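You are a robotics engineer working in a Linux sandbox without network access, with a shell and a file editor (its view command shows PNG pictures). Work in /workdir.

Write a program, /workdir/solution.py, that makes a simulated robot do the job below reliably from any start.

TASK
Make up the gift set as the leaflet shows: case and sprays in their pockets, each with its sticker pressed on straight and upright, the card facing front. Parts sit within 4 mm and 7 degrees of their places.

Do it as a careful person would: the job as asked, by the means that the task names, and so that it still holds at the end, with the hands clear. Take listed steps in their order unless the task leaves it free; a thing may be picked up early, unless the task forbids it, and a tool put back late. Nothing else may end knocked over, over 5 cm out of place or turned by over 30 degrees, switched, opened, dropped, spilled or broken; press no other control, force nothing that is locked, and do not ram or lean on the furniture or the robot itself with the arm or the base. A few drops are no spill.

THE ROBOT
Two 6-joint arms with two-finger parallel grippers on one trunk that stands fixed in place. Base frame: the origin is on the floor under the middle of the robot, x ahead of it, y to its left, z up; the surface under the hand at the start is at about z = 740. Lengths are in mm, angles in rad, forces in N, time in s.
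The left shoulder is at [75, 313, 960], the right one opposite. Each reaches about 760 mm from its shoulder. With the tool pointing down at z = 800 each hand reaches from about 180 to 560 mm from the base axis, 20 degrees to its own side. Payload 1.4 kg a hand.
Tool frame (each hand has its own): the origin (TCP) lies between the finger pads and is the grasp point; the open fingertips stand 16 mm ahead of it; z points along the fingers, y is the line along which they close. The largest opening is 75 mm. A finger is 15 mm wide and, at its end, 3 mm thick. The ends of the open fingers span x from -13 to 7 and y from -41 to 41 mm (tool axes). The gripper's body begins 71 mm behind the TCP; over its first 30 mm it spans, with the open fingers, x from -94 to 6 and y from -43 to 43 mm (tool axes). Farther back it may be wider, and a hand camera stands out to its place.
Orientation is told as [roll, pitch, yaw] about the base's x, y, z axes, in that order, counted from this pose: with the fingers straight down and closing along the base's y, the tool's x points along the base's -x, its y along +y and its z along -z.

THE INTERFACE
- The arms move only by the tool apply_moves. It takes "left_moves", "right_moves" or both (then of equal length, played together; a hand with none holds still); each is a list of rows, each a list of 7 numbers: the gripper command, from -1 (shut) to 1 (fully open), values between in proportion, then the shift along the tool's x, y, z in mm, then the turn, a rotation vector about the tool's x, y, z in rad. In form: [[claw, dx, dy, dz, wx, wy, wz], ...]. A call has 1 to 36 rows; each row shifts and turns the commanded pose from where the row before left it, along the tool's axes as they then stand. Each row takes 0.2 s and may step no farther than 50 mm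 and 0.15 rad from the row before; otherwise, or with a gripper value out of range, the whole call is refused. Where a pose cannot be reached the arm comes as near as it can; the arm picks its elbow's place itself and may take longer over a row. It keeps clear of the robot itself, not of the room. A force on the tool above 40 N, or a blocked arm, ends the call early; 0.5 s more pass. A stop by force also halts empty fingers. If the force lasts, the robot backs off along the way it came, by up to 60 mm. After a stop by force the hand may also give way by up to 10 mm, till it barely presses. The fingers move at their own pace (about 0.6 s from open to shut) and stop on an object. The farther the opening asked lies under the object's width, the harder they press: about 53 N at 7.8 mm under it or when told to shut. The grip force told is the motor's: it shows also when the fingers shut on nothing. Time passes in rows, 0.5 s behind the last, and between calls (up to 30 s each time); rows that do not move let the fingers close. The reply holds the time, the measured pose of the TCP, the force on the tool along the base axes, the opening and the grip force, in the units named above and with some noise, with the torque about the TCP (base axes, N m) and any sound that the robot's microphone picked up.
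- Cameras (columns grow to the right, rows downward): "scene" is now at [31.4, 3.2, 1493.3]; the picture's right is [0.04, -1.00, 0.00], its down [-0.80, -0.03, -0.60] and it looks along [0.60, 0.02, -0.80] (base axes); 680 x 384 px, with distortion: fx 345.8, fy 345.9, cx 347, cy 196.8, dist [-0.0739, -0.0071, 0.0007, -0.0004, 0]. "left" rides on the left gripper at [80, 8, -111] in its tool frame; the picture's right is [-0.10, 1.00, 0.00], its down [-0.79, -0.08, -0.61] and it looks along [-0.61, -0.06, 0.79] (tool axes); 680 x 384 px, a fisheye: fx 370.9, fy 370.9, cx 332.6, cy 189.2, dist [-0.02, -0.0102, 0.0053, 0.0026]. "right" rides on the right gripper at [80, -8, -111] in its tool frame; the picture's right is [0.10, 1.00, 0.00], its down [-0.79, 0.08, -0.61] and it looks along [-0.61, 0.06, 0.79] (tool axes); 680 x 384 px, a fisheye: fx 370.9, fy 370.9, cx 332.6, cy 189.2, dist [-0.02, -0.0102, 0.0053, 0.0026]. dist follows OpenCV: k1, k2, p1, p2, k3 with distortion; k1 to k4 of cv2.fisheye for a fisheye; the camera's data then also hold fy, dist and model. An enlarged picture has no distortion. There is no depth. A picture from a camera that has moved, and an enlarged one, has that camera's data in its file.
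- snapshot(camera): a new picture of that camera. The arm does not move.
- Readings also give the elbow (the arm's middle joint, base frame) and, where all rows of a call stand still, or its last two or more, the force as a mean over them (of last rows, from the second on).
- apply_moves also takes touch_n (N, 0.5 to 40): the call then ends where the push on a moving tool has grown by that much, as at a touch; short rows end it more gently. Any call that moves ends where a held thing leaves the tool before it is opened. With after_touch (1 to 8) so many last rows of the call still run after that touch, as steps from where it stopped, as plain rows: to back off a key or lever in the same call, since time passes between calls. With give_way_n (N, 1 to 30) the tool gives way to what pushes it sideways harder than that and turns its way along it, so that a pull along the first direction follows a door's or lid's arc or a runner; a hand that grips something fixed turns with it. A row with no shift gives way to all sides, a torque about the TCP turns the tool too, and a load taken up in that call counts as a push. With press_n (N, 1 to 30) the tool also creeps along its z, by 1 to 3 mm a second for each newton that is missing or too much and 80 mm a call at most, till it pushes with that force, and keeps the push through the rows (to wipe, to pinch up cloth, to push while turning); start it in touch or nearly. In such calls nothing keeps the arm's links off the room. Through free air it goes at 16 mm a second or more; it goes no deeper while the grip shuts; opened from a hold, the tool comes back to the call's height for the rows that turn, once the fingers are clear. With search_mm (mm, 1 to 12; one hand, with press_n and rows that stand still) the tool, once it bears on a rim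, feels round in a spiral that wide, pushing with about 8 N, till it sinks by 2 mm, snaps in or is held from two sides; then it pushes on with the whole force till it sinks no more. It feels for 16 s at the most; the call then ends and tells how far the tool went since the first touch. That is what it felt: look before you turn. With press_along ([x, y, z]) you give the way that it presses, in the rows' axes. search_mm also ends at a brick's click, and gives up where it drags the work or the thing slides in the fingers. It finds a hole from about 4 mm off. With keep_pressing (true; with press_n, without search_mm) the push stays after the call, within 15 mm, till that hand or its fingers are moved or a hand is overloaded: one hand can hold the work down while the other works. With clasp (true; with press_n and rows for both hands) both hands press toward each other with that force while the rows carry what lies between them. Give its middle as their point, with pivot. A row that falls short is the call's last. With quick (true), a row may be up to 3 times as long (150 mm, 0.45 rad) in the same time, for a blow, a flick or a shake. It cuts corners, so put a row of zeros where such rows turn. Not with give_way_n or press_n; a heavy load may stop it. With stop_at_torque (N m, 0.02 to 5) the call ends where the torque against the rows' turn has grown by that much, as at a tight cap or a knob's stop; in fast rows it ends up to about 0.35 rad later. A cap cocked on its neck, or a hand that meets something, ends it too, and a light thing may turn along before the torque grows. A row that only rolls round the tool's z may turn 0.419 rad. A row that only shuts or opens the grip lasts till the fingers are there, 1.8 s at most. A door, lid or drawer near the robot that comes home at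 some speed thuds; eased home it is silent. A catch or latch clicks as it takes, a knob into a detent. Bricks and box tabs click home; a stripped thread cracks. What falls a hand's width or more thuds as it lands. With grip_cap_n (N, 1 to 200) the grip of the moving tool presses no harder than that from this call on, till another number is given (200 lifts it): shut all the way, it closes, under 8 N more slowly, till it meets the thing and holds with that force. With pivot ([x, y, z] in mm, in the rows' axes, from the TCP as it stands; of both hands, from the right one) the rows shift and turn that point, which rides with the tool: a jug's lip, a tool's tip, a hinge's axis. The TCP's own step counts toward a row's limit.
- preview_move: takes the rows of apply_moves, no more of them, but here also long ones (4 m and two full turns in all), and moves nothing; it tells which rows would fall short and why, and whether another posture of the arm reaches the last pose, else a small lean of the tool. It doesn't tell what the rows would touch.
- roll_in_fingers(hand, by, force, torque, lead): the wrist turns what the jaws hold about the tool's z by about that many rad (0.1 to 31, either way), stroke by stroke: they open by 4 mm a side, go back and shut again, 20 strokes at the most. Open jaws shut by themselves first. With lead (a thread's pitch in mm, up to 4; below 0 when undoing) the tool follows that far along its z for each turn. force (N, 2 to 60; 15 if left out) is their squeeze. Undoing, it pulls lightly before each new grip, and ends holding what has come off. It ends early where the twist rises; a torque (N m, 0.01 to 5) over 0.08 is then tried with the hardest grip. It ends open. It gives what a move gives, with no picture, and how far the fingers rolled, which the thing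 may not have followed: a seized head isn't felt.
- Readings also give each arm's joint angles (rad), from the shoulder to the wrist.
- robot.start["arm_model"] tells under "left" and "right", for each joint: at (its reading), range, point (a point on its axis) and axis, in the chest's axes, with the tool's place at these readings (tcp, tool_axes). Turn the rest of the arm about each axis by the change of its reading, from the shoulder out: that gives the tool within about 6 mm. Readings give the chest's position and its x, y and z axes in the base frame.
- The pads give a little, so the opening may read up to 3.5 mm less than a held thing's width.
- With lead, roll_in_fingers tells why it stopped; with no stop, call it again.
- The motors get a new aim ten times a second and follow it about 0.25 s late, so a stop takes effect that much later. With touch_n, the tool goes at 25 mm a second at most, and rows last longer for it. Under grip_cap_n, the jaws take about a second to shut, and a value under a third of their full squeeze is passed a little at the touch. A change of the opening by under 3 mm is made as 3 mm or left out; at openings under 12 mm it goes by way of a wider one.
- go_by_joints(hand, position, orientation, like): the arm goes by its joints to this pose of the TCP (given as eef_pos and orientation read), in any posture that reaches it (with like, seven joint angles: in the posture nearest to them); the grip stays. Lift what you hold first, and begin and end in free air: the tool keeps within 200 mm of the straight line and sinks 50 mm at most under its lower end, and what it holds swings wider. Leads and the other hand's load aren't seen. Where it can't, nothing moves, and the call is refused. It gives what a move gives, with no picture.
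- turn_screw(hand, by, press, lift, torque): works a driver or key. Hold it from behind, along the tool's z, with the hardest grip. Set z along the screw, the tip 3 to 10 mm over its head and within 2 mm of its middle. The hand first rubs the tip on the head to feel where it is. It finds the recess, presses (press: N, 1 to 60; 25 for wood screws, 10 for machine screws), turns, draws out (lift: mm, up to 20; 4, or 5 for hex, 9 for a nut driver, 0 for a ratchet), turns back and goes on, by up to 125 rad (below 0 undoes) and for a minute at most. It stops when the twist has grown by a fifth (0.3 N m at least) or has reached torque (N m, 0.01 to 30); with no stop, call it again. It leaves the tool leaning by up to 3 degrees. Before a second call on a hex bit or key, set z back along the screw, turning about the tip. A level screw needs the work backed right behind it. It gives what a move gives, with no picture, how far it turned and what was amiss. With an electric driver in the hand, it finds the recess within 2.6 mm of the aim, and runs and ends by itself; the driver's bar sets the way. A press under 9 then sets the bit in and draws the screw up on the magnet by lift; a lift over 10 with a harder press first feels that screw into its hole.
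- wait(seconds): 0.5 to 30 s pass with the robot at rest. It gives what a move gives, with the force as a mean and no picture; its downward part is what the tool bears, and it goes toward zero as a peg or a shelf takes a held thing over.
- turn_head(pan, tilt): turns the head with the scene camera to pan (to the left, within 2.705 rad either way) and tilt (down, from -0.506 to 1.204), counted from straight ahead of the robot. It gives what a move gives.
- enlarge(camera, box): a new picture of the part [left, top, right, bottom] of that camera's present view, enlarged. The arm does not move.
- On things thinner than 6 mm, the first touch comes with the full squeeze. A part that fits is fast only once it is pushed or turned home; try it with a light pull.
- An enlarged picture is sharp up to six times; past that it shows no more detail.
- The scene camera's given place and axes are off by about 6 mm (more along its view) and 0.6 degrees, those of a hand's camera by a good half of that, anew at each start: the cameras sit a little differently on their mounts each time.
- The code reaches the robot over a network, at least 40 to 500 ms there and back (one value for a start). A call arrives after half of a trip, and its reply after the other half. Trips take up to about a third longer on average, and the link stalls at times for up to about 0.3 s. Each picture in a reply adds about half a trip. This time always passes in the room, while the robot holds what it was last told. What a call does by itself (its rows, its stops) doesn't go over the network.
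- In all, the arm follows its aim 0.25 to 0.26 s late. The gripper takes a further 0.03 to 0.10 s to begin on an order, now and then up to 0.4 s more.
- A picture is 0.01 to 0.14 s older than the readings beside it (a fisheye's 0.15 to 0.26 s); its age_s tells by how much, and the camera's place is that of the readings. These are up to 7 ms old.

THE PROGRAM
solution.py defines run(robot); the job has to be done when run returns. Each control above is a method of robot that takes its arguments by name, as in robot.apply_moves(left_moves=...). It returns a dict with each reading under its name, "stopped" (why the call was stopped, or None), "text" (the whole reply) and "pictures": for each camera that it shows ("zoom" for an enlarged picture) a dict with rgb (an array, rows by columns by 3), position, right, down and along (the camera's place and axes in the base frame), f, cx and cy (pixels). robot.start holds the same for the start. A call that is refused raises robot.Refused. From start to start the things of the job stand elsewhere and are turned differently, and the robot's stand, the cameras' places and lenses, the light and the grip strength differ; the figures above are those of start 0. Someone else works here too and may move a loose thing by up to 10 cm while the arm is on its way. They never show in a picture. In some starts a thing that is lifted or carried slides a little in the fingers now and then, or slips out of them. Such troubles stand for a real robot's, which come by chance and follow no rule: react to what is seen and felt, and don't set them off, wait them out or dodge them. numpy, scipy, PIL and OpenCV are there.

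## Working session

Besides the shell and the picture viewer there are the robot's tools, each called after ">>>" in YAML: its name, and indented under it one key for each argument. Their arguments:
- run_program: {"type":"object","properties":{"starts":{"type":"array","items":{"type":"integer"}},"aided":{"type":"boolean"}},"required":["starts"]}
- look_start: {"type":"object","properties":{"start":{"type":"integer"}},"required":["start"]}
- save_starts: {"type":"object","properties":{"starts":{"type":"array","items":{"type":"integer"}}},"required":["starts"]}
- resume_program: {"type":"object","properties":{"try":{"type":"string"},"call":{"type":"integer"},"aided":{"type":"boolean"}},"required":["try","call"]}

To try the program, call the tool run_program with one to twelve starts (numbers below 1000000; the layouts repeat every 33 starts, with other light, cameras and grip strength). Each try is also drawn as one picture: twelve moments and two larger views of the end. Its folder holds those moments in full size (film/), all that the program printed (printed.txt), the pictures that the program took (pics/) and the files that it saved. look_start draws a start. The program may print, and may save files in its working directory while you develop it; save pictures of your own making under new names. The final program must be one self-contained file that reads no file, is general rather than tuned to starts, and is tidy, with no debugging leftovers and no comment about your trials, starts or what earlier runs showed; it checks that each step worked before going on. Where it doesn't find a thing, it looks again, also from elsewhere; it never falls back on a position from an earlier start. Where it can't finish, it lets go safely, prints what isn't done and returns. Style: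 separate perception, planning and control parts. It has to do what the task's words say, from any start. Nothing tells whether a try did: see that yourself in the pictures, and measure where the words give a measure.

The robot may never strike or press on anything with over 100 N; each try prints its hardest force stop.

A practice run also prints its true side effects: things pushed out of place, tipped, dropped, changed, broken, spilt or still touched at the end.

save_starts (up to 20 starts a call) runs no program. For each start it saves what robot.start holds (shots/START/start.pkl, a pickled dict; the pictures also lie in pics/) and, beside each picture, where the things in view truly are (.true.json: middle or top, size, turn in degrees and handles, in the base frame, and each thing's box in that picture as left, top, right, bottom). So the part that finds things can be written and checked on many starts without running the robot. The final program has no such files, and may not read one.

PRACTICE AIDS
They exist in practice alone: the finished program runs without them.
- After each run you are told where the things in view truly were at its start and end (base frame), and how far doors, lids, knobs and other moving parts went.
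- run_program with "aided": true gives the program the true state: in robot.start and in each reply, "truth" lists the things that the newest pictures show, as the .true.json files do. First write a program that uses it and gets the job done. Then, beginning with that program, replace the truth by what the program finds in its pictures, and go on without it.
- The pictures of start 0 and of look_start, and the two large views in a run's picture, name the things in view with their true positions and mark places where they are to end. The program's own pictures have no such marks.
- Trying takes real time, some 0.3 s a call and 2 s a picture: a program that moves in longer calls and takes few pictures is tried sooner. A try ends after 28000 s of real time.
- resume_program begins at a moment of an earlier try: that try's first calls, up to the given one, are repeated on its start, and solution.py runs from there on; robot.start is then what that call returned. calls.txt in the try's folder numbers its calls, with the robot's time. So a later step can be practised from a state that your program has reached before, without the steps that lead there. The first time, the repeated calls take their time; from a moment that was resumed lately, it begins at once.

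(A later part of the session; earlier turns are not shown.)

```bash
cd /workdir; cat src/45_scene.py src/50_arm.py
```

```text
# ---------------------------------------------------------------------------
# Perception: finding the things
# ---------------------------------------------------------------------------

WORK_LOW, WORK_HIGH = np.array([240.0, -560.0]), np.array([710.0, 620.0])
WORK_AREA = cuboid((330, -480, MAT_Z), (690, 520, MAT_Z))
MAP_STEP = 2.0


def freedom_of(shift, turn, axes=np.eye(3)):
    """Standard deviations along three axes (mm) and about them (degrees), as twists."""
    return np.diag([*shift, *rad(turn)]) @ np.kron(np.eye(2), axes.T)


def best_match(view, feature, z, inner, outer, yaws):
    """Seen from above at height z: where a feature stands out most in a rectangle against
    a frame around it. Returns that pose and by how much it stands out."""
    grid = np.stack(np.meshgrid(*map(np.arange, WORK_LOW, WORK_HIGH, [MAP_STEP] * 2), [z], indexing="ij"), -1)[:, :, 0]
    pixels = view.project(grid)
    seen = view.shows(pixels)
    values = feature(view.colours(pixels))
    values = np.where(seen, values, np.median(values[seen]) if seen.any() else 0).astype(np.float32)
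    span = np.arange(-int(norm(outer) / 2 / MAP_STEP), int(norm(outer) / 2 / MAP_STEP) + 1) * MAP_STEP
    offsets = np.stack(np.meshgrid(span, span, indexing="ij"), -1)
    best = (np.eye(4), -np.inf)
    for yaw in rad(yaws):
        local = 2 * np.abs(offsets @ rotation(Z * yaw)[:2, :2])
        inside = np.all(local <= inner, -1)
        frame = np.all(local <= outer, -1) & np.any(local > (np.array(inner) + outer) / 2, -1)
        scores = cv2.filter2D(values, -1, (inside / inside.sum() - frame / frame.sum()).astype(np.float32))
        place = np.unravel_index(np.argmax(scores), scores.shape)
        if scores[place] > best[1]:
            best = (flat_pose(grid[place], yaw), float(scores[place]))
    return best


def trusted(fit, least_support=0.55):
    return fit.support >= least_support and fit.seen >= 0.25


class Scene:
    """Where the things are, as last seen."""

    def __init__(self, head):
        self.head = head
        self.box = None
        self.card = None
        self.places = {}

    def pocket(self, part):
        """The pose of a part that sits in its pocket."""
        return self.box @ make_pose([POCKET_X, part.pocket, part.size[2] / 2 - part.depth])

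    def slot(self):
        """The pose of the card in its slot."""
        return self.box @ make_pose([SLOT_X, 0, -SLOT_DEPTH])

    def is_seated(self, part):
        if part.name not in self.places:
            return False
        twist = difference(self.places[part.name], self.pocket(part))
        return bool(np.all(np.abs(twist) < [3.0, 2.5, 3.0, rad(7), rad(3), rad(3)]))

    def covers(self, middle, size, point, margin=0.0):
        """Whether a rectangle, given in the box's frame, lies under a point."""
        return bool(np.all(np.abs(transform(inverse(self.box), point)[:2] - middle) < np.array(size) / 2 + margin))

    def ground(self, point):
        """The height of what lies under a point."""
        if self.covers((0, 0), BOX_SIZE, point):
            return BOX_Z
        return MAT_Z if self.covers(MAT_MIDDLE, MAT_SIZE, point) else TABLE_Z

    def box_outline(self):
        return transform(self.box, BOX_PIECES[0].corners)

    def outline(self, part, pose=None):
        return transform(self.places[part.name] if pose is None else pose, cuboid(*part_blocks(part)[0]))

    def find_box(self):
        """Finds the box with the head's camera, and sets that camera right by it."""
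        wide = self.head.look(WORK_AREA, 0)
        guess, contrast = best_match(wide, lambda colours: np.log(colours[..., 2] + 10), BOX_Z,
                                     (150, 228), (210, 290), np.arange(-40, 41, 5))
        view = self.head.look(transform(guess, BOX_PIECES[0].corners), 25)
        fit = fit_outline([view], BOX_PIECES, guess, freedom_of((8, 8, 8), (0.7, 0.7, 3)))
        if contrast < 0.25 or not trusted(fit, 0.7):
            return False
        self.box = flat_pose([*fit.pose[:2, 3], BOX_Z], yaw_of(fit.pose))
        view.pose = self.head.pose = self.box @ inverse(fit.pose) @ self.head.pose
        self.head.balance(view, self.box)
        return True

    def align_head(self):
        """Sets the head's camera right by the box, which is taken to be where it was."""
        view = self.head.look(self.box_outline(), 25)
        for part in PARTS:
            if part.name in self.places:
                view.hide(self.outline(part))
        fit = fit_outline([view], BOX_PIECES, self.box, freedom_of((2, 2, 0.3), (0.05, 0.05, 0.7)))
        if trusted(fit, 0.7):
            self.head.pose = self.box @ inverse(fit.pose) @ self.head.pose
        return trusted(fit, 0.7)

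    def sight_box(self, camera, view, *in_the_way):
        """Sets a hand's calibration right by the box in one of its pictures."""
        hidden = list(view.hidden)
        for body in [*in_the_way, *(self.outline(part) for part in PARTS if part.name in self.places)]:
            view.hide(body)
        found = camera.fit_landmark(view, BOX_PIECES, self.box)
        if found:
            camera.balance(view, self.box)
        view.hidden = hidden
        return found

    def over_box(self, pose):
        return self.covers((0, 0), BOX_SIZE, pose[:3, 3], 25)

    def hide_nearer(self, view, point):
        """Marks the parts that lie between the camera and a point as being in the way."""
        for part in PARTS:
            if part.name in self.places:
                if norm(self.places[part.name][:2, 3] - view.eye[:2]) < norm(point[:2] - view.eye[:2]) - 25:
                    view.hide(self.outline(part))

    def fit_part(self, part, views, pose, shift=5.0, turn=5.0):
        """Fits a lying part. On the box it may lie at any height and askew."""
        if self.over_box(pose):
            return fit_outline(views, part.pieces, pose, freedom_of((shift, shift, 4), (2, 4, turn)), floor=BOX_Z + 1)
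        return fit_outline(views, part.pieces, pose, freedom_of((shift, shift, 2), (1, 1.5, turn)))

    def confirm_seated(self, part):
        """Looks with the head's camera whether a part sits in its pocket, and where exactly."""
        view = self.head.look(self.outline(part, self.pocket(part)), 20)
        fit = fit_outline([view], part.pieces, self.pocket(part), freedom_of((2, 1.5, 0.3), (0.5, 0.3, 1.5)), floor=BOX_Z + 1)
        return self.accept(part, fit) and self.is_seated(part)

    def guess_part(self, part, view):
        """Poses to try for a part, from its colour in a picture."""
        lift, z = part.size[2] / 2, MAT_Z
        for _ in range(2):
            if part is CASE:
                pose, contrast = best_match(view, yellow, z + lift, (108, 52), (140, 84), np.arange(-90, 90, 10))
            else:
                pose, contrast = best_match(view, part.colour, z + lift, (16, 16), (56, 56), [0])
            z = self.ground(pose[:3, 3])
        if contrast < 0.3:
            return []
        if part is CASE:
            return [pose]
        return [flat_pose(pose[:3, 3], yaw) @ make_pose([-23, 0, 0]) for yaw in rad(np.arange(0, 360, 24))]

    def search_part(self, part, camera, area=WORK_AREA):
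        """Searches an area for a part. Returns whether it was found."""
        self.places.pop(part.name, None)
        wide = camera.look(area, 0)
        guesses = self.guess_part(part, wide)
        if not guesses:
            return False
        view = camera.look(np.vstack([self.outline(part, guess) for guess in guesses]), 15)
        fit = max((self.fit_part(part, [view], guess, 5.0, 10.0) for guess in guesses), key=lambda fit: fit.support)
        return self.accept(part, self.fit_part(part, [view], self.levelled(part, fit.pose), 3.0, 3.0))

    def levelled(self, part, pose):
        """The pose of a part that lies flat at this place, unless it is on the box."""
        if self.over_box(pose):
            return pose
        middle = transform(pose, [part.balance, 0, 0])
        return flat_pose([*pose[:2, 3], self.ground(middle) + part.size[2] / 2], yaw_of(pose))

    def accept(self, part, fit):
        if trusted(fit):
            self.places[part.name] = fit.pose
        return trusted(fit)

    def search_sticker(self, sticker, camera, area=WORK_AREA):
        """Searches an area for a sticker on the peel block. Returns whether it was found."""
        inner = np.array(sticker.size) - 4
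        guess, contrast = best_match(camera.look(area, 0), sticker.colour, LINER_Z, inner, inner + 24, [-15, 0, 15])
        if contrast < 0.2:
            return False
        view = camera.look(transform(guess, sticker.pieces[0].corners), 25)
        return self.accept(sticker, fit_outline([view], sticker.pieces, guess, freedom_of((4, 4, 0.3), (0.2, 0.2, 8)), 1.0))

    def sticker_place(self, sticker):
        """The pose of a sticker that is on its part."""
        part = self.places[sticker.part.name]
        return flat_pose(part[:3, 3], yaw_of(part)) @ make_pose([sticker.middle, 0, sticker.part.size[2] / 2])

    def fit_laid_sticker(self, sticker, views):
        """By how much a sticker on its part is off its place, or None if it is not seen there."""
        place = self.sticker_place(sticker)
        for spread in (1.0, 3.0):
            fit = fit_outline(views, sticker.pieces, place, freedom_of((3 * spread, 3 * spread, 0.5), (0.5, 1, 4 * spread)), 1.0)
            if trusted(fit, 0.5):
                return difference(fit.pose, place) * [1, 1, 0, 0, 0, 1]
        return None

    def fit_standing_card(self, view, pose, freedom):
        view.hide(transform(flat_pose(pose[:3, 3], yaw_of(pose)), cuboid((-14, -95, -4), (14, 95, 20))))
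        return fit_outline([view], CARD_PIECES, pose, freedom)

    def search_card(self, camera, area=WORK_AREA):
        """Searches an area for the card in its stand. Returns whether it was found."""
        wide = camera.look(area + [0, 0, 50], 0)
        for part in PARTS:
            if part.name in self.places:
                wide.hide(self.outline(part))
        guess, contrast = best_match(wide, yellow, BAR_FLOOR_Z + CARD_HEIGHT - 6, (8, 150), (36, 190), np.arange(-20, 21, 4))
        if contrast < 0.2:
            return False
        guess[2, 3] = BAR_FLOOR_Z
        view = camera.look(transform(guess, CARD_PIECES[0].corners), 20)
        fit = self.fit_standing_card(view, guess, freedom_of((6, 6, 0.3), (0.2, 3, 2)))
        if trusted(fit):
            self.card = fit.pose
        return trusted(fit)

    def card_is_in_slot(self, views):
        fit = fit_outline(views, CARD_PIECES, self.slot(), freedom_of((1, 1, 4), (1.5, 3, 0.5)), floor=BOX_Z + 1)
        off = difference(fit.pose, self.slot())
        return trusted(fit) and off[2] < 3.5 and bool(np.all(np.abs(off) < [4, 4, 6, *rad([3, 7, 3])]))
# ---------------------------------------------------------------------------
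# Control: kinematics, what the readings miss, and moving an arm
# ---------------------------------------------------------------------------

class Trouble(Exception):
    """A step did not work."""


class Chain:
    """The kinematics of one arm."""

    USED = [0, 1, 3, 4, 5, 6]
    POSTURES = [[0.0, 0.7, 1.7, 0.7, 1.57, 0.0], [0.4, 1.0, 1.5, 0.0, 1.57, 1.5], [0.4, 1.0, 1.5, 0.0, 1.57, -1.5]]
    LEAST_ELBOW = 0.35

    def __init__(self, model, chest):
        self.home = np.array(model["at"])[self.USED]
        self.low, self.high = np.array(model["range"])[self.USED].T
        self.low[2] = max(self.low[2], self.LEAST_ELBOW)
        self.points = np.array(model["point"])[self.USED] + chest
        self.axes = np.array([unit(axis) for axis in np.array(model["axis"])[self.USED]])
        axes = Rotation.from_matrix(np.array(model["tool_axes"]).T).as_matrix()
        self.tool = make_pose(np.array(model["tcp"]) + chest, axes)

    def frames(self, joints):
        """The tool's pose, and a point and the direction of each joint's axis."""
        turned, shift = np.eye(3), np.zeros(3)
        points, axes = np.empty((6, 3)), np.empty((6, 3))
        for i, angle in enumerate(joints - self.home):
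            points[i], axes[i] = turned @ self.points[i] + shift, turned @ self.axes[i]
            turned = turned @ rotation(self.axes[i] * angle)
            shift = points[i] - turned @ self.points[i]
        return make_pose(shift, turned) @ self.tool, points, axes

    def pose(self, joints):
        return self.frames(joints)[0]

    def jacobian(self, joints, point=None):
        pose, points, axes = self.frames(joints)
        return np.vstack([np.cross(axes, (pose[:3, 3] if point is None else point) - points).T, axes.T])

    def follow(self, pose, joints, rounds=40):
        """The joint angles for a pose, found from nearby ones, and the miss in mm."""
        weights = np.array([1, 1, 1, 200, 200, 200.0])
        for _ in range(rounds):
            now, points, axes = self.frames(joints)
            turn = cv2.Rodrigues(pose[:3, :3] @ now[:3, :3].T)[0].ravel()
            miss = np.concatenate([pose[:3, 3] - now[:3, 3], turn]) * weights
            if norm(miss) < 0.03:
                break
            jacobian = np.vstack([np.cross(axes, now[:3, 3] - points).T, axes.T]) * weights[:, None]
            step = np.linalg.solve(jacobian.T @ jacobian + 25 * np.eye(6), jacobian.T @ miss)
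            joints = np.clip(joints + step * min(1, 0.4 / np.abs(step).max()), self.low, self.high)
        return joints, norm(miss)

    def solve(self, pose):
        """The joint angles for a pose, or None if it is out of reach."""
        for posture in self.POSTURES:
            joints, miss = self.follow(pose, np.array(posture), 25)
            if miss < 0.5:
                return joints
        return None

    def leeway(self, joints):
        return min((joints - self.low).min(), (self.high - joints).min())

    def loads(self, joints):
        """The torque of the arm's own weight on each joint, less its usual value (N m)."""
        pose, points, axes = self.frames(joints)
        places = np.vstack([points[2:], transform(pose, [-35, 0, -85])])
        masses = np.array([1.3, 0.65, 0.4, 0.4, 0.7])
        torques = [axes[i] @ np.cross(masses[max(i - 1, 0):] @ (places[max(i - 1, 0):] - points[i]), -Z)
                   for i in range(6)]
        return np.array(torques) * 0.00981 - [0, 9.0, 5.8, 0.8, 0, 0]


class Calibration:
    """A Kalman filter for how the true arm differs from its readings: by an offset, a play
    and a sag in each joint, a rest that changes as the joint moves, and a shift of the whole."""

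    OFFSET, PLAY, SAG, REST, SHIFT = slice(0, 6), slice(6, 12), slice(12, 18), slice(18, 24), slice(24, 27)
    USUAL_PLAY = np.array([5.0, 1.0, 1.0, 2.5, 2.7, 5.0]) * 1e-3
    REST_SPREAD = np.array([2.5, 2.0, 2.5, 4.0, 4.0, 4.0]) * 1e-3

    def __init__(self, chain):
        self.chain = chain
        self.state = np.zeros(27)
        self.state[self.PLAY] = self.USUAL_PLAY
        self.state[self.SAG] = np.array([0, 0.7, 0.7, 7, 7, 0]) * 1e-3
        spread = np.concatenate([np.array([15, 15, 15, 32, 32, 32, 2, 0.7, 0.7, 1.5, 1, 3, 0.1, 0.7, 1.5, 4, 8, 0.1]) * 1e-3,
                                 self.REST_SPREAD, [9.0, 7.0, 1.0]])
        self.covariance = np.diag(spread ** 2)
        self.flank = np.zeros(6)

    def moved(self, change):
        self.flank = np.clip(self.flank + change / np.maximum(self.state[self.PLAY], 1e-3), -1, 1)
        kept = np.ones(27)
        kept[self.REST] = np.exp(-np.maximum(np.abs(change) - 0.001, 0) / 0.4)
        self.state *= kept
        self.covariance *= np.outer(kept, kept)
        self.covariance[self.REST, self.REST] += np.diag((1 - kept[self.REST] ** 2) * self.REST_SPREAD ** 2)

    def effects(self, joints, flank):
        """The matrix that turns the state into joint errors."""
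        return np.hstack([np.eye(6), -np.diag(flank), np.diag(self.chain.loads(joints)), np.eye(6), np.zeros((6, 3))])

    def true_joints(self, joints):
        return joints + self.effects(joints, self.flank) @ self.state

    def pose(self, joints):
        return shifted(self.chain.pose(self.true_joints(joints)), self.state[self.SHIFT])

    def reach(self, pose):
        """The readings at which the tool has about this pose, or None if it is out of reach."""
        goal = self.chain.solve(shifted(pose, -self.state[self.SHIFT]))
        return None if goal is None else goal - self.effects(goal, np.zeros(6)) @ self.state

    def joints_for(self, pose, joints):
        """The readings at which the tool truly has the pose, coming from the given ones."""
        now = self.true_joints(joints)
        pose = shifted(pose, -self.state[self.SHIFT])
        goal, miss = self.chain.follow(pose, now)
        if miss > 3:
            goal = self.chain.solve(pose)
        if goal is None:
            raise Trouble("a pose is out of reach")
        flank = np.where(np.abs(goal - now) > 0.0015, np.sign(goal - now), self.flank)
        return goal - self.effects(goal, flank) @ self.state

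    def sensitivity(self, joints, point):
        """How the state moves the hand, as a twist about the point."""
        point = point - self.state[self.SHIFT]
        matrix = self.chain.jacobian(self.true_joints(joints), point) @ self.effects(joints, self.flank)
        matrix[:3, self.SHIFT] = np.eye(3)
        return matrix

    def doubt(self, joints, point):
        """The covariance of the hand's pose, as a twist about the point."""
        matrix = self.sensitivity(joints, point)
        return matrix @ self.covariance @ matrix.T + np.diag([0.2] * 3 + [0.002] * 3) ** 2

    def correct(self, joints, point, twist, covariance):
        """Takes in a fit that began from `doubt` and found the hand off by this twist."""
        doubt = self.doubt(joints, point)
        gain = self.covariance @ self.sensitivity(joints, point).T @ np.linalg.inv(doubt)
        self.state += gain @ twist
        self.covariance -= gain @ (doubt - covariance) @ gain.T


class Arm:
    """Moves one arm to true poses, allowing for the friction in its joints."""

    FRICTION = np.array([6.0, 15.5, 10.0, 9.0, 9.0, 8.0]) * 1e-3
    DROOP = np.array([0.0, -1.5, -1.5, 0.0, 0.0, 0.0]) * 1e-3
    STIFFNESS = np.array([85.0, 85.0, 85.0, 10.0, 10.0, 10.0])

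    def __init__(self, robot, side):
        self.robot, self.side = robot, side
        self.sign = 1 if side == "left" else -1
        self.chain = Chain(robot.start["arm_model"][side], np.array(robot.start["chest position"]))
        self.calibration = Calibration(self.chain)
        self.joints = None
        self.note(robot.start)
        self.command, self.adrift = self.read_pose, True
        self.claw = 1.0

    @property
    def pose(self):
        return self.calibration.pose(self.joints)

    def note(self, reply):
        """Takes the readings out of a reply."""
        axes = Rotation.from_euler("xyz", reply[self.side + "_orientation"]).as_matrix() @ TOOL_DOWN
        angles = np.array(reply[self.side + "_joint angles"])[Chain.USED]
        self.note_pose(make_pose(reply[self.side + "_eef_pos"], axes), angles)
        self.gap = reply[self.side + "_finger_gap"]
        self.force = np.array(reply[self.side + "_ft_force"])

    def note_pose(self, pose, near=None):
        joints = self.chain.follow(pose, self.joints if near is None else near, 4)[0]
        if self.joints is not None:
            self.calibration.moved(joints - self.joints)
        self.read_pose, self.joints = pose, joints

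    def go_by_joints(self, joints):
        """Goes to these joint angles by the robot's own means, after which its command is known exactly."""
        pose = self.chain.pose(joints)
        position = pose[:3, 3].round(1)
        angles = Rotation.from_matrix(pose[:3, :3] @ TOOL_DOWN).as_euler("xyz").round(3)
        try:
            self.note(self.robot.go_by_joints(hand=self.side, position=position.tolist(), orientation=angles.tolist(),
                                              like=np.insert(joints, 2, 0).round(3).tolist()))
        except self.robot.Refused:
            return
        self.command = make_pose(position, Rotation.from_euler("xyz", angles).as_matrix() @ TOOL_DOWN)
        self.adrift = False

    def rows_to(self, pose):
        """Rows that take the command to a pose, rounded as the robot rounds them."""
        begin, rows = self.command, []
        twist = difference(pose, begin)
        count = 1 + int(max(norm(twist[:3]) / 45, norm(twist[3:]) / 0.14))
        for done in range(1, count + 1):
            step = inverse(self.command) @ displaced(begin, twist * done / count)
            shift, turn = step[:3, 3].round(1), rotation_vector(step[:3, :3]).round(3)
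            rows.append([self.claw, *shift.tolist(), *turn.tolist()])
            self.command = self.command @ make_pose(shift, rotation(turn))
        return rows

    def send(self, commands, **options):
        """Plays commanded poses, one a row."""
        rows = [row for pose in commands for row in self.rows_to(pose)]
        for first in range(0, len(rows), 36):
            reply = self.robot.apply_moves(**{self.side + "_moves": rows[first:first + 36]}, **options)
            self.note(reply)
            if reply["stopped"] or "out of reach" in reply["text"]:
                self.command, self.adrift = self.read_pose, True
                raise Trouble(f"the {self.side} arm was stopped: {reply['stopped'] or 'it cannot go there'}")

    def play(self, path, extra=0.0):
        """Follows joint angles, each joint's aim leading it by what its friction takes."""
        way, commands = np.zeros(6), []
        for before, joints, more in zip([self.joints, *path], path, np.broadcast_to(extra, np.shape(path))):
            way = np.clip(way + (joints - before) / 0.002, -1, 1)
            aim = joints + way * self.FRICTION + self.DROOP + more
            commands.append(self.chain.pose(np.clip(aim, self.chain.low, self.chain.high)))
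        self.send(commands)

    def paces(self, start, goal, speed):
        """The shares of the way to a goal, row by row, with a gentle start and end; speed in mm a row."""
        twist = difference(self.chain.pose(goal), self.chain.pose(start))
        length = max(norm(twist[:3]), 120 * norm(twist[3:]), 100 * np.abs(goal - start).max())
        count = 1 + int(1.2 * length / speed)
        shares = np.arange(1, count + 1) / count
        return 0.5 * shares + 0.25 * (1 - np.cos(np.pi * shares))

    def swing(self, pose, speed=25.0):
        """Goes to a pose by the joints, through free air."""
        if self.adrift:
            self.go_by_joints(self.joints)
        goal = self.calibration.joints_for(pose, self.joints)
        self.play([self.joints + (goal - self.joints) * share for share in self.paces(self.joints, goal, speed)])

    def straight_path(self, stops, speed):
        """Joint angles, row by row, along straight lines through some poses."""
        path = [self.joints]
        for stop in stops:
            start, begin = path[-1], self.chain.pose(path[-1])
            goal = self.calibration.joints_for(stop, start)
            twist = difference(self.chain.pose(goal), begin)
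            path += [self.chain.follow(displaced(begin, twist * share), start + (goal - start) * share, 6)[0]
                     for share in self.paces(start, goal, speed)]
        return path[1:]

    def move(self, pose, speed=12.0, extra=0.0, by_way_of=()):
        """Goes to a pose in straight lines. Returns by how much each joint fell short."""
        path = self.straight_path([*by_way_of, pose], speed)
        self.play(path, extra)
        return path[-1] - self.joints

    def nudge(self, shift):
        """Shifts the command, keeping the push that the arm has built up."""
        self.send([shifted(self.command, shift)])

    def lead_for(self, force, joints, point):
        """How far the aim of each joint has to lead it for the hand to exert a force at a point."""
        return self.chain.jacobian(joints, point)[:3].T @ force / 1000 / self.STIFFNESS

    def push(self, pose, force, by_way_of=()):
        """Goes to a pose at which the fingertips touch something, and exerts a force (N) on it."""
        path = self.straight_path([*by_way_of, pose], 6.0)
        lead = self.lead_for(force, path[-1], transform(self.chain.pose(path[-1]), Z * TIP))
        shares = [0.0] * len(path) + [0.1, 0.25, 0.5, 0.75, 1.0, 1.0]
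        self.play(path + path[-1:] * 6, np.outer(shares, lead))

    def miss(self, pose, tolerance, degrees=1.0):
        """The distance from a pose as a share of the tolerance (mm along x, y, z, and an angle)."""
        twist = difference(pose, self.pose)
        return max(norm(twist[:3] / tolerance), norm(twist[3:]) / rad(degrees), abs(twist[5]) / rad(0.6 * degrees))

    def settle(self, pose, tolerance=(1.0, 1.0, 1.5), tries=8):
        """Corrects the pose till it is within the tolerance. Returns whether it is."""
        extra = np.zeros(6)
        for _ in range(tries):
            if self.miss(pose, tolerance) <= 1:
                break
            extra = np.clip(extra + 0.3 * self.move(pose, 5.0, extra), -0.015, 0.015)
        return self.miss(pose, tolerance) <= 1

    def grip(self, opening, force=200.0):
        """Sets the fingers' opening in mm, and the most they may press."""
        self.claw = float(np.clip(2 * opening / FULL_OPENING - 1, -1, 1))
        self.send([self.command] * 3, grip_cap_n=force)
```

```bash
cd /workdir; cat src/60_plan.py src/62_plan_sticker.py src/64_plan_card.py
```

```text
# ---------------------------------------------------------------------------
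# Planning: keeping clear of things
# ---------------------------------------------------------------------------

def hand_pose(position, yaw=0.0, pitch=0.0):
    """The tool pointing down, then pitched forward and turned (degrees)."""
    return make_pose(position, rotation(Z * rad(yaw)) @ rotation(-Y * rad(pitch)) @ TOOL_DOWN)


def rest_pose(arm):
    return hand_pose([250, 430 * arm.sign, 900])


def watching_pose(scene):
    """A pose from which the right hand's camera sees the box from the side."""
    return scene.box @ hand_pose([-45, -215, 130], 85, 45)


def fill(bodies):
    """Points all over some convex bodies."""
    points = []
    for corners in bodies:
        for first, second in combinations(corners, 2):
            points.append(np.linspace(first, second, 2 + int(norm(second - first) / 7)))
    points = np.vstack(bodies + points)
    return points[np.unique((points / [6, 3, 6]).round(), axis=0, return_index=True)[1]]


@lru_cache(maxsize=None)
def hand_points(gap):
    return fill(hand_bodies(gap))


def part_points(part):
    return fill([cuboid(*corners) for corners in part_blocks(part)])


class Obstacles:
    """The things of a scene as blocks, but for one that is being handled."""

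    def __init__(self, scene, but=None):
        self.blocks = []
        self.add(np.eye(4), (0, -900, 0), (1000, 900, TABLE_Z))
        self.add(np.eye(4), (WORK_HIGH[0], -900, 0), (1000, 900, 1100))
        middle, half = np.array(MAT_MIDDLE), np.array(MAT_SIZE) / 2
        self.add(scene.box, (*(middle - half), -50), (*(middle + half), MAT_Z - BOX_Z))
        half = np.array(BOX_SIZE) / 2
        self.add(scene.box, (*-half, -50), (*half, 0))
        for corner in half * [[1, 1], [1, -1], [-1, 1], [-1, -1]]:
            self.add(scene.box, (*(corner - 20), -50), (*(corner + 20), -7))
        for part in PARTS:
            if part is not but and part.name in scene.places:
                for low, high in part_blocks(part):
                    self.add(scene.places[part.name], low, high)
        for sticker in STICKERS:
            if sticker is not but and sticker.name in scene.places:
                near = -sticker.size[0] / 2
                self.add(scene.places[sticker.name], (near, -40, -70), (near + 90, 40, 0))
        if scene.card is not None and but != "card":
            self.add(scene.card, (-6, -CARD_WIDTH / 2, 0), (6, CARD_WIDTH / 2, CARD_HEIGHT))
            self.add(scene.card, (-14, -92, 0), (14, 92, BAR_TOP_Z - BAR_FLOOR_Z))

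    def with_hand(self, pose, gap):
        for body in hand_bodies(gap):
            self.add(pose, body.min(0), body.max(0))
        return self

    def add(self, pose, low, high):
        self.blocks.append((inverse(pose @ make_pose(np.add(low, high) / 2)), np.subtract(high, low) / 2))

    def clearance(self, points, poses):
        """The least distance from the blocks that some points have at any of the poses."""
        least = np.inf
        for pose in poses:
            for frame, half in self.blocks:
                beyond = np.abs(transform(frame @ pose, points)) - half
                least = min(least, (norm(np.maximum(beyond, 0), axis=1) + np.minimum(beyond.max(1), 0)).min())
        return least


def strain(arm, poses):
    """A cost for being stretched or near a joint's stop at the worst of some poses."""
    worst = 0.0
    for pose in poses:
        joints = arm.calibration.reach(pose)
        if joints is None or arm.chain.leeway(joints) < 0.05:
            return np.inf
        worst = max(worst, 3 * ramp(joints[2], 1.0, 0.4) ** 2 + 2 * ramp(arm.chain.leeway(joints), 0.2, 0.05))
    return worst


def plan_route(arm, goal, obstacles, load=np.empty((0, 3))):
    """Poses through which the arm can swing to a goal, with its hand and load clear of things."""
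    points = np.vstack([hand_points(5 * round(arm.gap / 5)), load])
    begin = arm.pose
    room = min(14.0, obstacles.clearance(points, [begin, goal]) - 2)
    routes = [[]]
    for rise in (20, 45, 80, 130):
        for back in (0, -rise):
            above = [shifted(pose, [back, 0, rise]) for pose in (begin, goal)]
            routes += [above[:1], above[1:], above]
    routes += [[*route, rest_pose(arm)] for route in ([], [shifted(begin, [0, 0, 45])])]
    for route in routes:
        stops = [arm.joints] + [arm.calibration.reach(pose) for pose in route + [goal]]
        if all(joints is not None for joints in stops):
            way = (np.linspace(first, second, 2 + int(np.abs(second - first).max() / 0.05))
                   for first, second in zip(stops, stops[1:]))
            if all(obstacles.clearance(points, [arm.calibration.pose(joints)]) >= room for leg in way for joints in leg):
                return route + [goal]
    raise Trouble(f"the {arm.side} hand has no clear way")


# ---------------------------------------------------------------------------
# Planning: how to grip a part, and where to take it
# ---------------------------------------------------------------------------

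Transfer = namedtuple("Transfer", "grasp opening goal")
Transfer.__doc__ = """The tool's pose in the part's frame, the fingers' opening, and the pose to put the part in."""

HOVER = make_pose([20, 0, -85])
CLOSE_BY = make_pose([10, 0, -45])


def grasps(part):
    """Ways to grip a part by its sides with the fingertips above its pocket, each with a cost."""
    for flip in (0, np.pi):
        for pitch in (-20, -10, 0, 10, 15, 20, 25, 30, 35, 40, 45):
            axes = rotation(-Y * rad(pitch)) @ rotation(Z * flip) @ TOOL_DOWN
            lowest = (np.vstack(finger_sections(0, 1)) @ axes.T)[:, 2].min()
            height = part.depth + 3.5 - part.size[2] / 2 - lowest
            yield make_pose([part.balance - 10 * axes[0, 2], 0, height], axes), abs(pitch - 10) / 25


def grasp_cost(arm, obstacles, tool, opening):
    """What it costs to come to a tool pose with the fingers open, or to leave it."""
    way = [tool, tool @ CLOSE_BY, tool @ HOVER]
    room = obstacles.clearance(hand_points(opening), way)
    if room < 0.5:
        return np.inf
    return strain(arm, [tool, way[2], shifted(tool, [0, 0, 45])]) + 2 * ramp(room, 6, 0.5)


def resting_places(scene, part, obstacles):
    """Free places to put a part down on, nearest first, and least turned from its pocket first."""
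    here = scene.places[part.name][:3, 3]
    spots = [here] + [transform(scene.box, [x, y, 0]) for x in (-10, -35, -180) for y in range(200, 341, 35)]
    spots.sort(key=lambda spot: norm(spot[:2] - here[:2]) + 100 * (scene.ground(spot) != MAT_Z))
    points = part_points(part)
    for yaw in (0, 30, -30, 60, -60, 75, -75, 90, -90):
        for spot in spots:
            pose = flat_pose([*spot[:2], scene.ground(spot) + part.size[2] / 2], yaw_of(scene.box) + rad(yaw))
            grounds = {scene.ground(corner) for corner in transform(pose, cuboid(*part_blocks(part)[0]) * 0.8)}
            if len(grounds) == 1 and BOX_Z not in grounds and obstacles.clearance(points[points[:, 2] > 0], [pose]) > 6:
                yield pose


def plan_transfer(arm, scene, part):
    """The best way to take a part to its pocket, or else to a place from which it can be gripped for that."""
    obstacles = Obstacles(scene, part)
    narrow = part.size[1] + 12
    openings = {min(part.size[1] + 22, FULL_OPENING): 0.0, narrow: 0.7}
    pocket = scene.pocket(part)

    def pick_cost(pose, grasp):
        return min((grasp_cost(arm, obstacles, pose @ grasp, opening) + cost, opening) for opening, cost in openings.items())

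    picks, fitting = [], []
    for grasp, cost in grasps(part):
        picking, opening = pick_cost(scene.places[part.name], grasp)
        placing = grasp_cost(arm, obstacles, pocket @ grasp, narrow)
        if np.isfinite(placing):
            fitting.append(grasp)
        if np.isfinite(picking):
            picks.append((cost + picking + placing, cost + picking, Transfer(grasp, opening, pocket)))
    if any(np.isfinite(pick[0]) for pick in picks):
        return min(picks, key=lambda pick: pick[0])[2]
    picks = [pick[2] for pick in sorted(picks, key=lambda pick: pick[1])[:6]]
    for place in resting_places(scene, part, obstacles) if picks else []:
        if any(pick_cost(place, grasp)[0] < 2 for grasp in fitting[:3]):
            for pick in picks:
                if grasp_cost(arm, obstacles, place @ pick.grasp, narrow) < 2:
                    return pick._replace(goal=place)
    raise Trouble(f"the {part.name} lies where it cannot be gripped")


# ---------------------------------------------------------------------------
# Planning: how to peel a sticker, lay it and press it on
# ---------------------------------------------------------------------------

PINCH_PITCH, LAYING_PITCH, LAID_SLOPE = rad(25), rad(20), rad(11)
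BITE = 11.0
PRESSING_FORCE = 9.0


def tip_pose(position, axes):
    """The tool's pose with its fingertips at a position."""
    return make_pose(position, axes) @ make_pose([0, 0, -TIP])


def pinch_pose(position, pitch=PINCH_PITCH):
    """The tool reaching forward and a little down, with one finger above the other."""
    return tip_pose(position, axes_from(rotation(Y * pitch) @ X, -Z))


def peeling_path(sticker):
    """Tool poses in the sticker's frame that lift it off its liner, from the pinch on."""
    start, free = X * (BITE - sticker.size[0] / 2), sticker.size[0] - BITE
    return [pinch_pose(start + free * np.array([ahead, 0, up]))
            for ahead, up in [(0, 0), (0.03, 0.12), (0.09, 0.3), (0.2, 0.52), (0.37, 0.8), (0.54, 1.15), (0.54, 1.6)]]


def offered_pose(sticker, height, slope=LAYING_PITCH):
    """A sticker's pose in the frame of its place when it slopes down to its far end, which is at a height."""
    end = X * sticker.size[0] / 2
    return make_pose(end + Z * height, rotation(Y * slope)) @ make_pose(-end)


def laying_pose(sticker, held):
    """The tool's pose in the frame of a sticker's place when the far end rests there and the sticker sags."""
    tool = offered_pose(sticker, 0) @ inverse(held)
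    tip = transform(inverse(held), Z * TIP)
    return shifted(tool, transform(offered_pose(sticker, 0, LAID_SLOPE), tip) - transform(tool, Z * TIP))


def pinning_spot(sticker):
    """Where to pin a sticker down while its near end is still held."""
    return X * (sticker.size[0] / 2 - 6)


def pressing_spots(sticker):
    """Points all over a sticker, from its far end to its near end."""
    length, width = sticker.size
    lanes = [-3.5, 3.5] if width < 30 else [-14, 0, 14]
    places = np.linspace(length / 2 - 3, 3 - length / 2, int(length * len(lanes) / 7))
    return np.array([[x, lanes[i % len(lanes)], 0] for i, x in enumerate(places)])


def plan_press(arm, points, obstacles):
    """The most upright way for the shut fingers to press on some points.
    Returns its lean and the tool's pose when they touch the origin."""
    tips = np.vstack([finger_sections(0, side)[0] for side in (-1, 1)])
    body = hand_points(0)[hand_points(0)[:, 2] < -10]
    for lean in (0, 10, 20, 27, 34, 41):
        for yaw, roll in [(90, 0), (75, 0), (75, 20), (90, 25), (50, 20), (25, 0)]:
            axes = hand_pose(np.zeros(3), -yaw * arm.sign, lean)[:3, :3] @ rotation(Z * rad(roll) * arm.sign)
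            corners = tips @ axes.T
            tool = make_pose(-corners[corners[:, 2] < corners[:, 2].min() + 0.5].mean(0), axes)
            poses = [shifted(tool, point) for point in points]
            if strain(arm, poses + [shifted(poses[0], Z * 25)]) < 0.8 and obstacles.clearance(body, poses) > 8:
                return lean, tool
    return np.inf, None


# ---------------------------------------------------------------------------
# Planning: how to grip the card
# ---------------------------------------------------------------------------

FIRST_BITE, FULL_BITE = 15.0, 22.0


def card_grasp(lean, along, bite):
    """The tool's pose in the card's frame when it leans to the left and pinches the top edge."""
    overlap = (FIRST_BITE + 5) * np.tan(rad(lean))
    return tip_pose([0, along - overlap / 2, CARD_HEIGHT - bite], axes_from(rotation(-X * rad(lean)) @ -Z, X))


def clears_card(grasp):
    """Whether the gripper's body and its camera stay off the card."""
    body = transform(grasp, hand_points(0)[hand_points(0)[:, 2] < -60])
    return np.maximum(body[:, 1] - CARD_WIDTH / 2, body[:, 2] - CARD_HEIGHT).min() > 8


def plan_card(arm, scene):
    """The grasp in which to carry the card, and the tool's pose for the first bite at the stand.

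    The stand is too far away to hold the fingers square to the card, so they take it askew about
    the vertical. The card swings into line as it comes out, and then rests on top of the stand."""
    upright = flat_pose(scene.card[:3, 3], yaw_of(scene.card))
    plans = []
    for lean in (48, 51, 54, 57, 60):
        for along in (-24, -12, 0, 12, 24):
            grasp = card_grasp(lean, along, FULL_BITE)
            cost = abs(along) / 30 + lean / 5 + strain(arm, [shifted(scene.slot(), Z * height) @ grasp for height in (0, 45)])
            for skew in range(15, 37, 3) if np.isfinite(cost) and clears_card(grasp) else []:
                tool = upright @ flat_pose(Y * along, rad(skew)) @ card_grasp(lean, 0, FIRST_BITE)
                plans.append((cost + skew / 6 + strain(arm, [tool, shifted(tool, Z * 42)]), grasp, tool))
    cost, grasp, tool = min(plans, key=lambda plan: plan[0], default=(np.inf, None, None))
    if not np.isfinite(cost):
        raise Trouble("the card is out of reach")
    return grasp, tool
```

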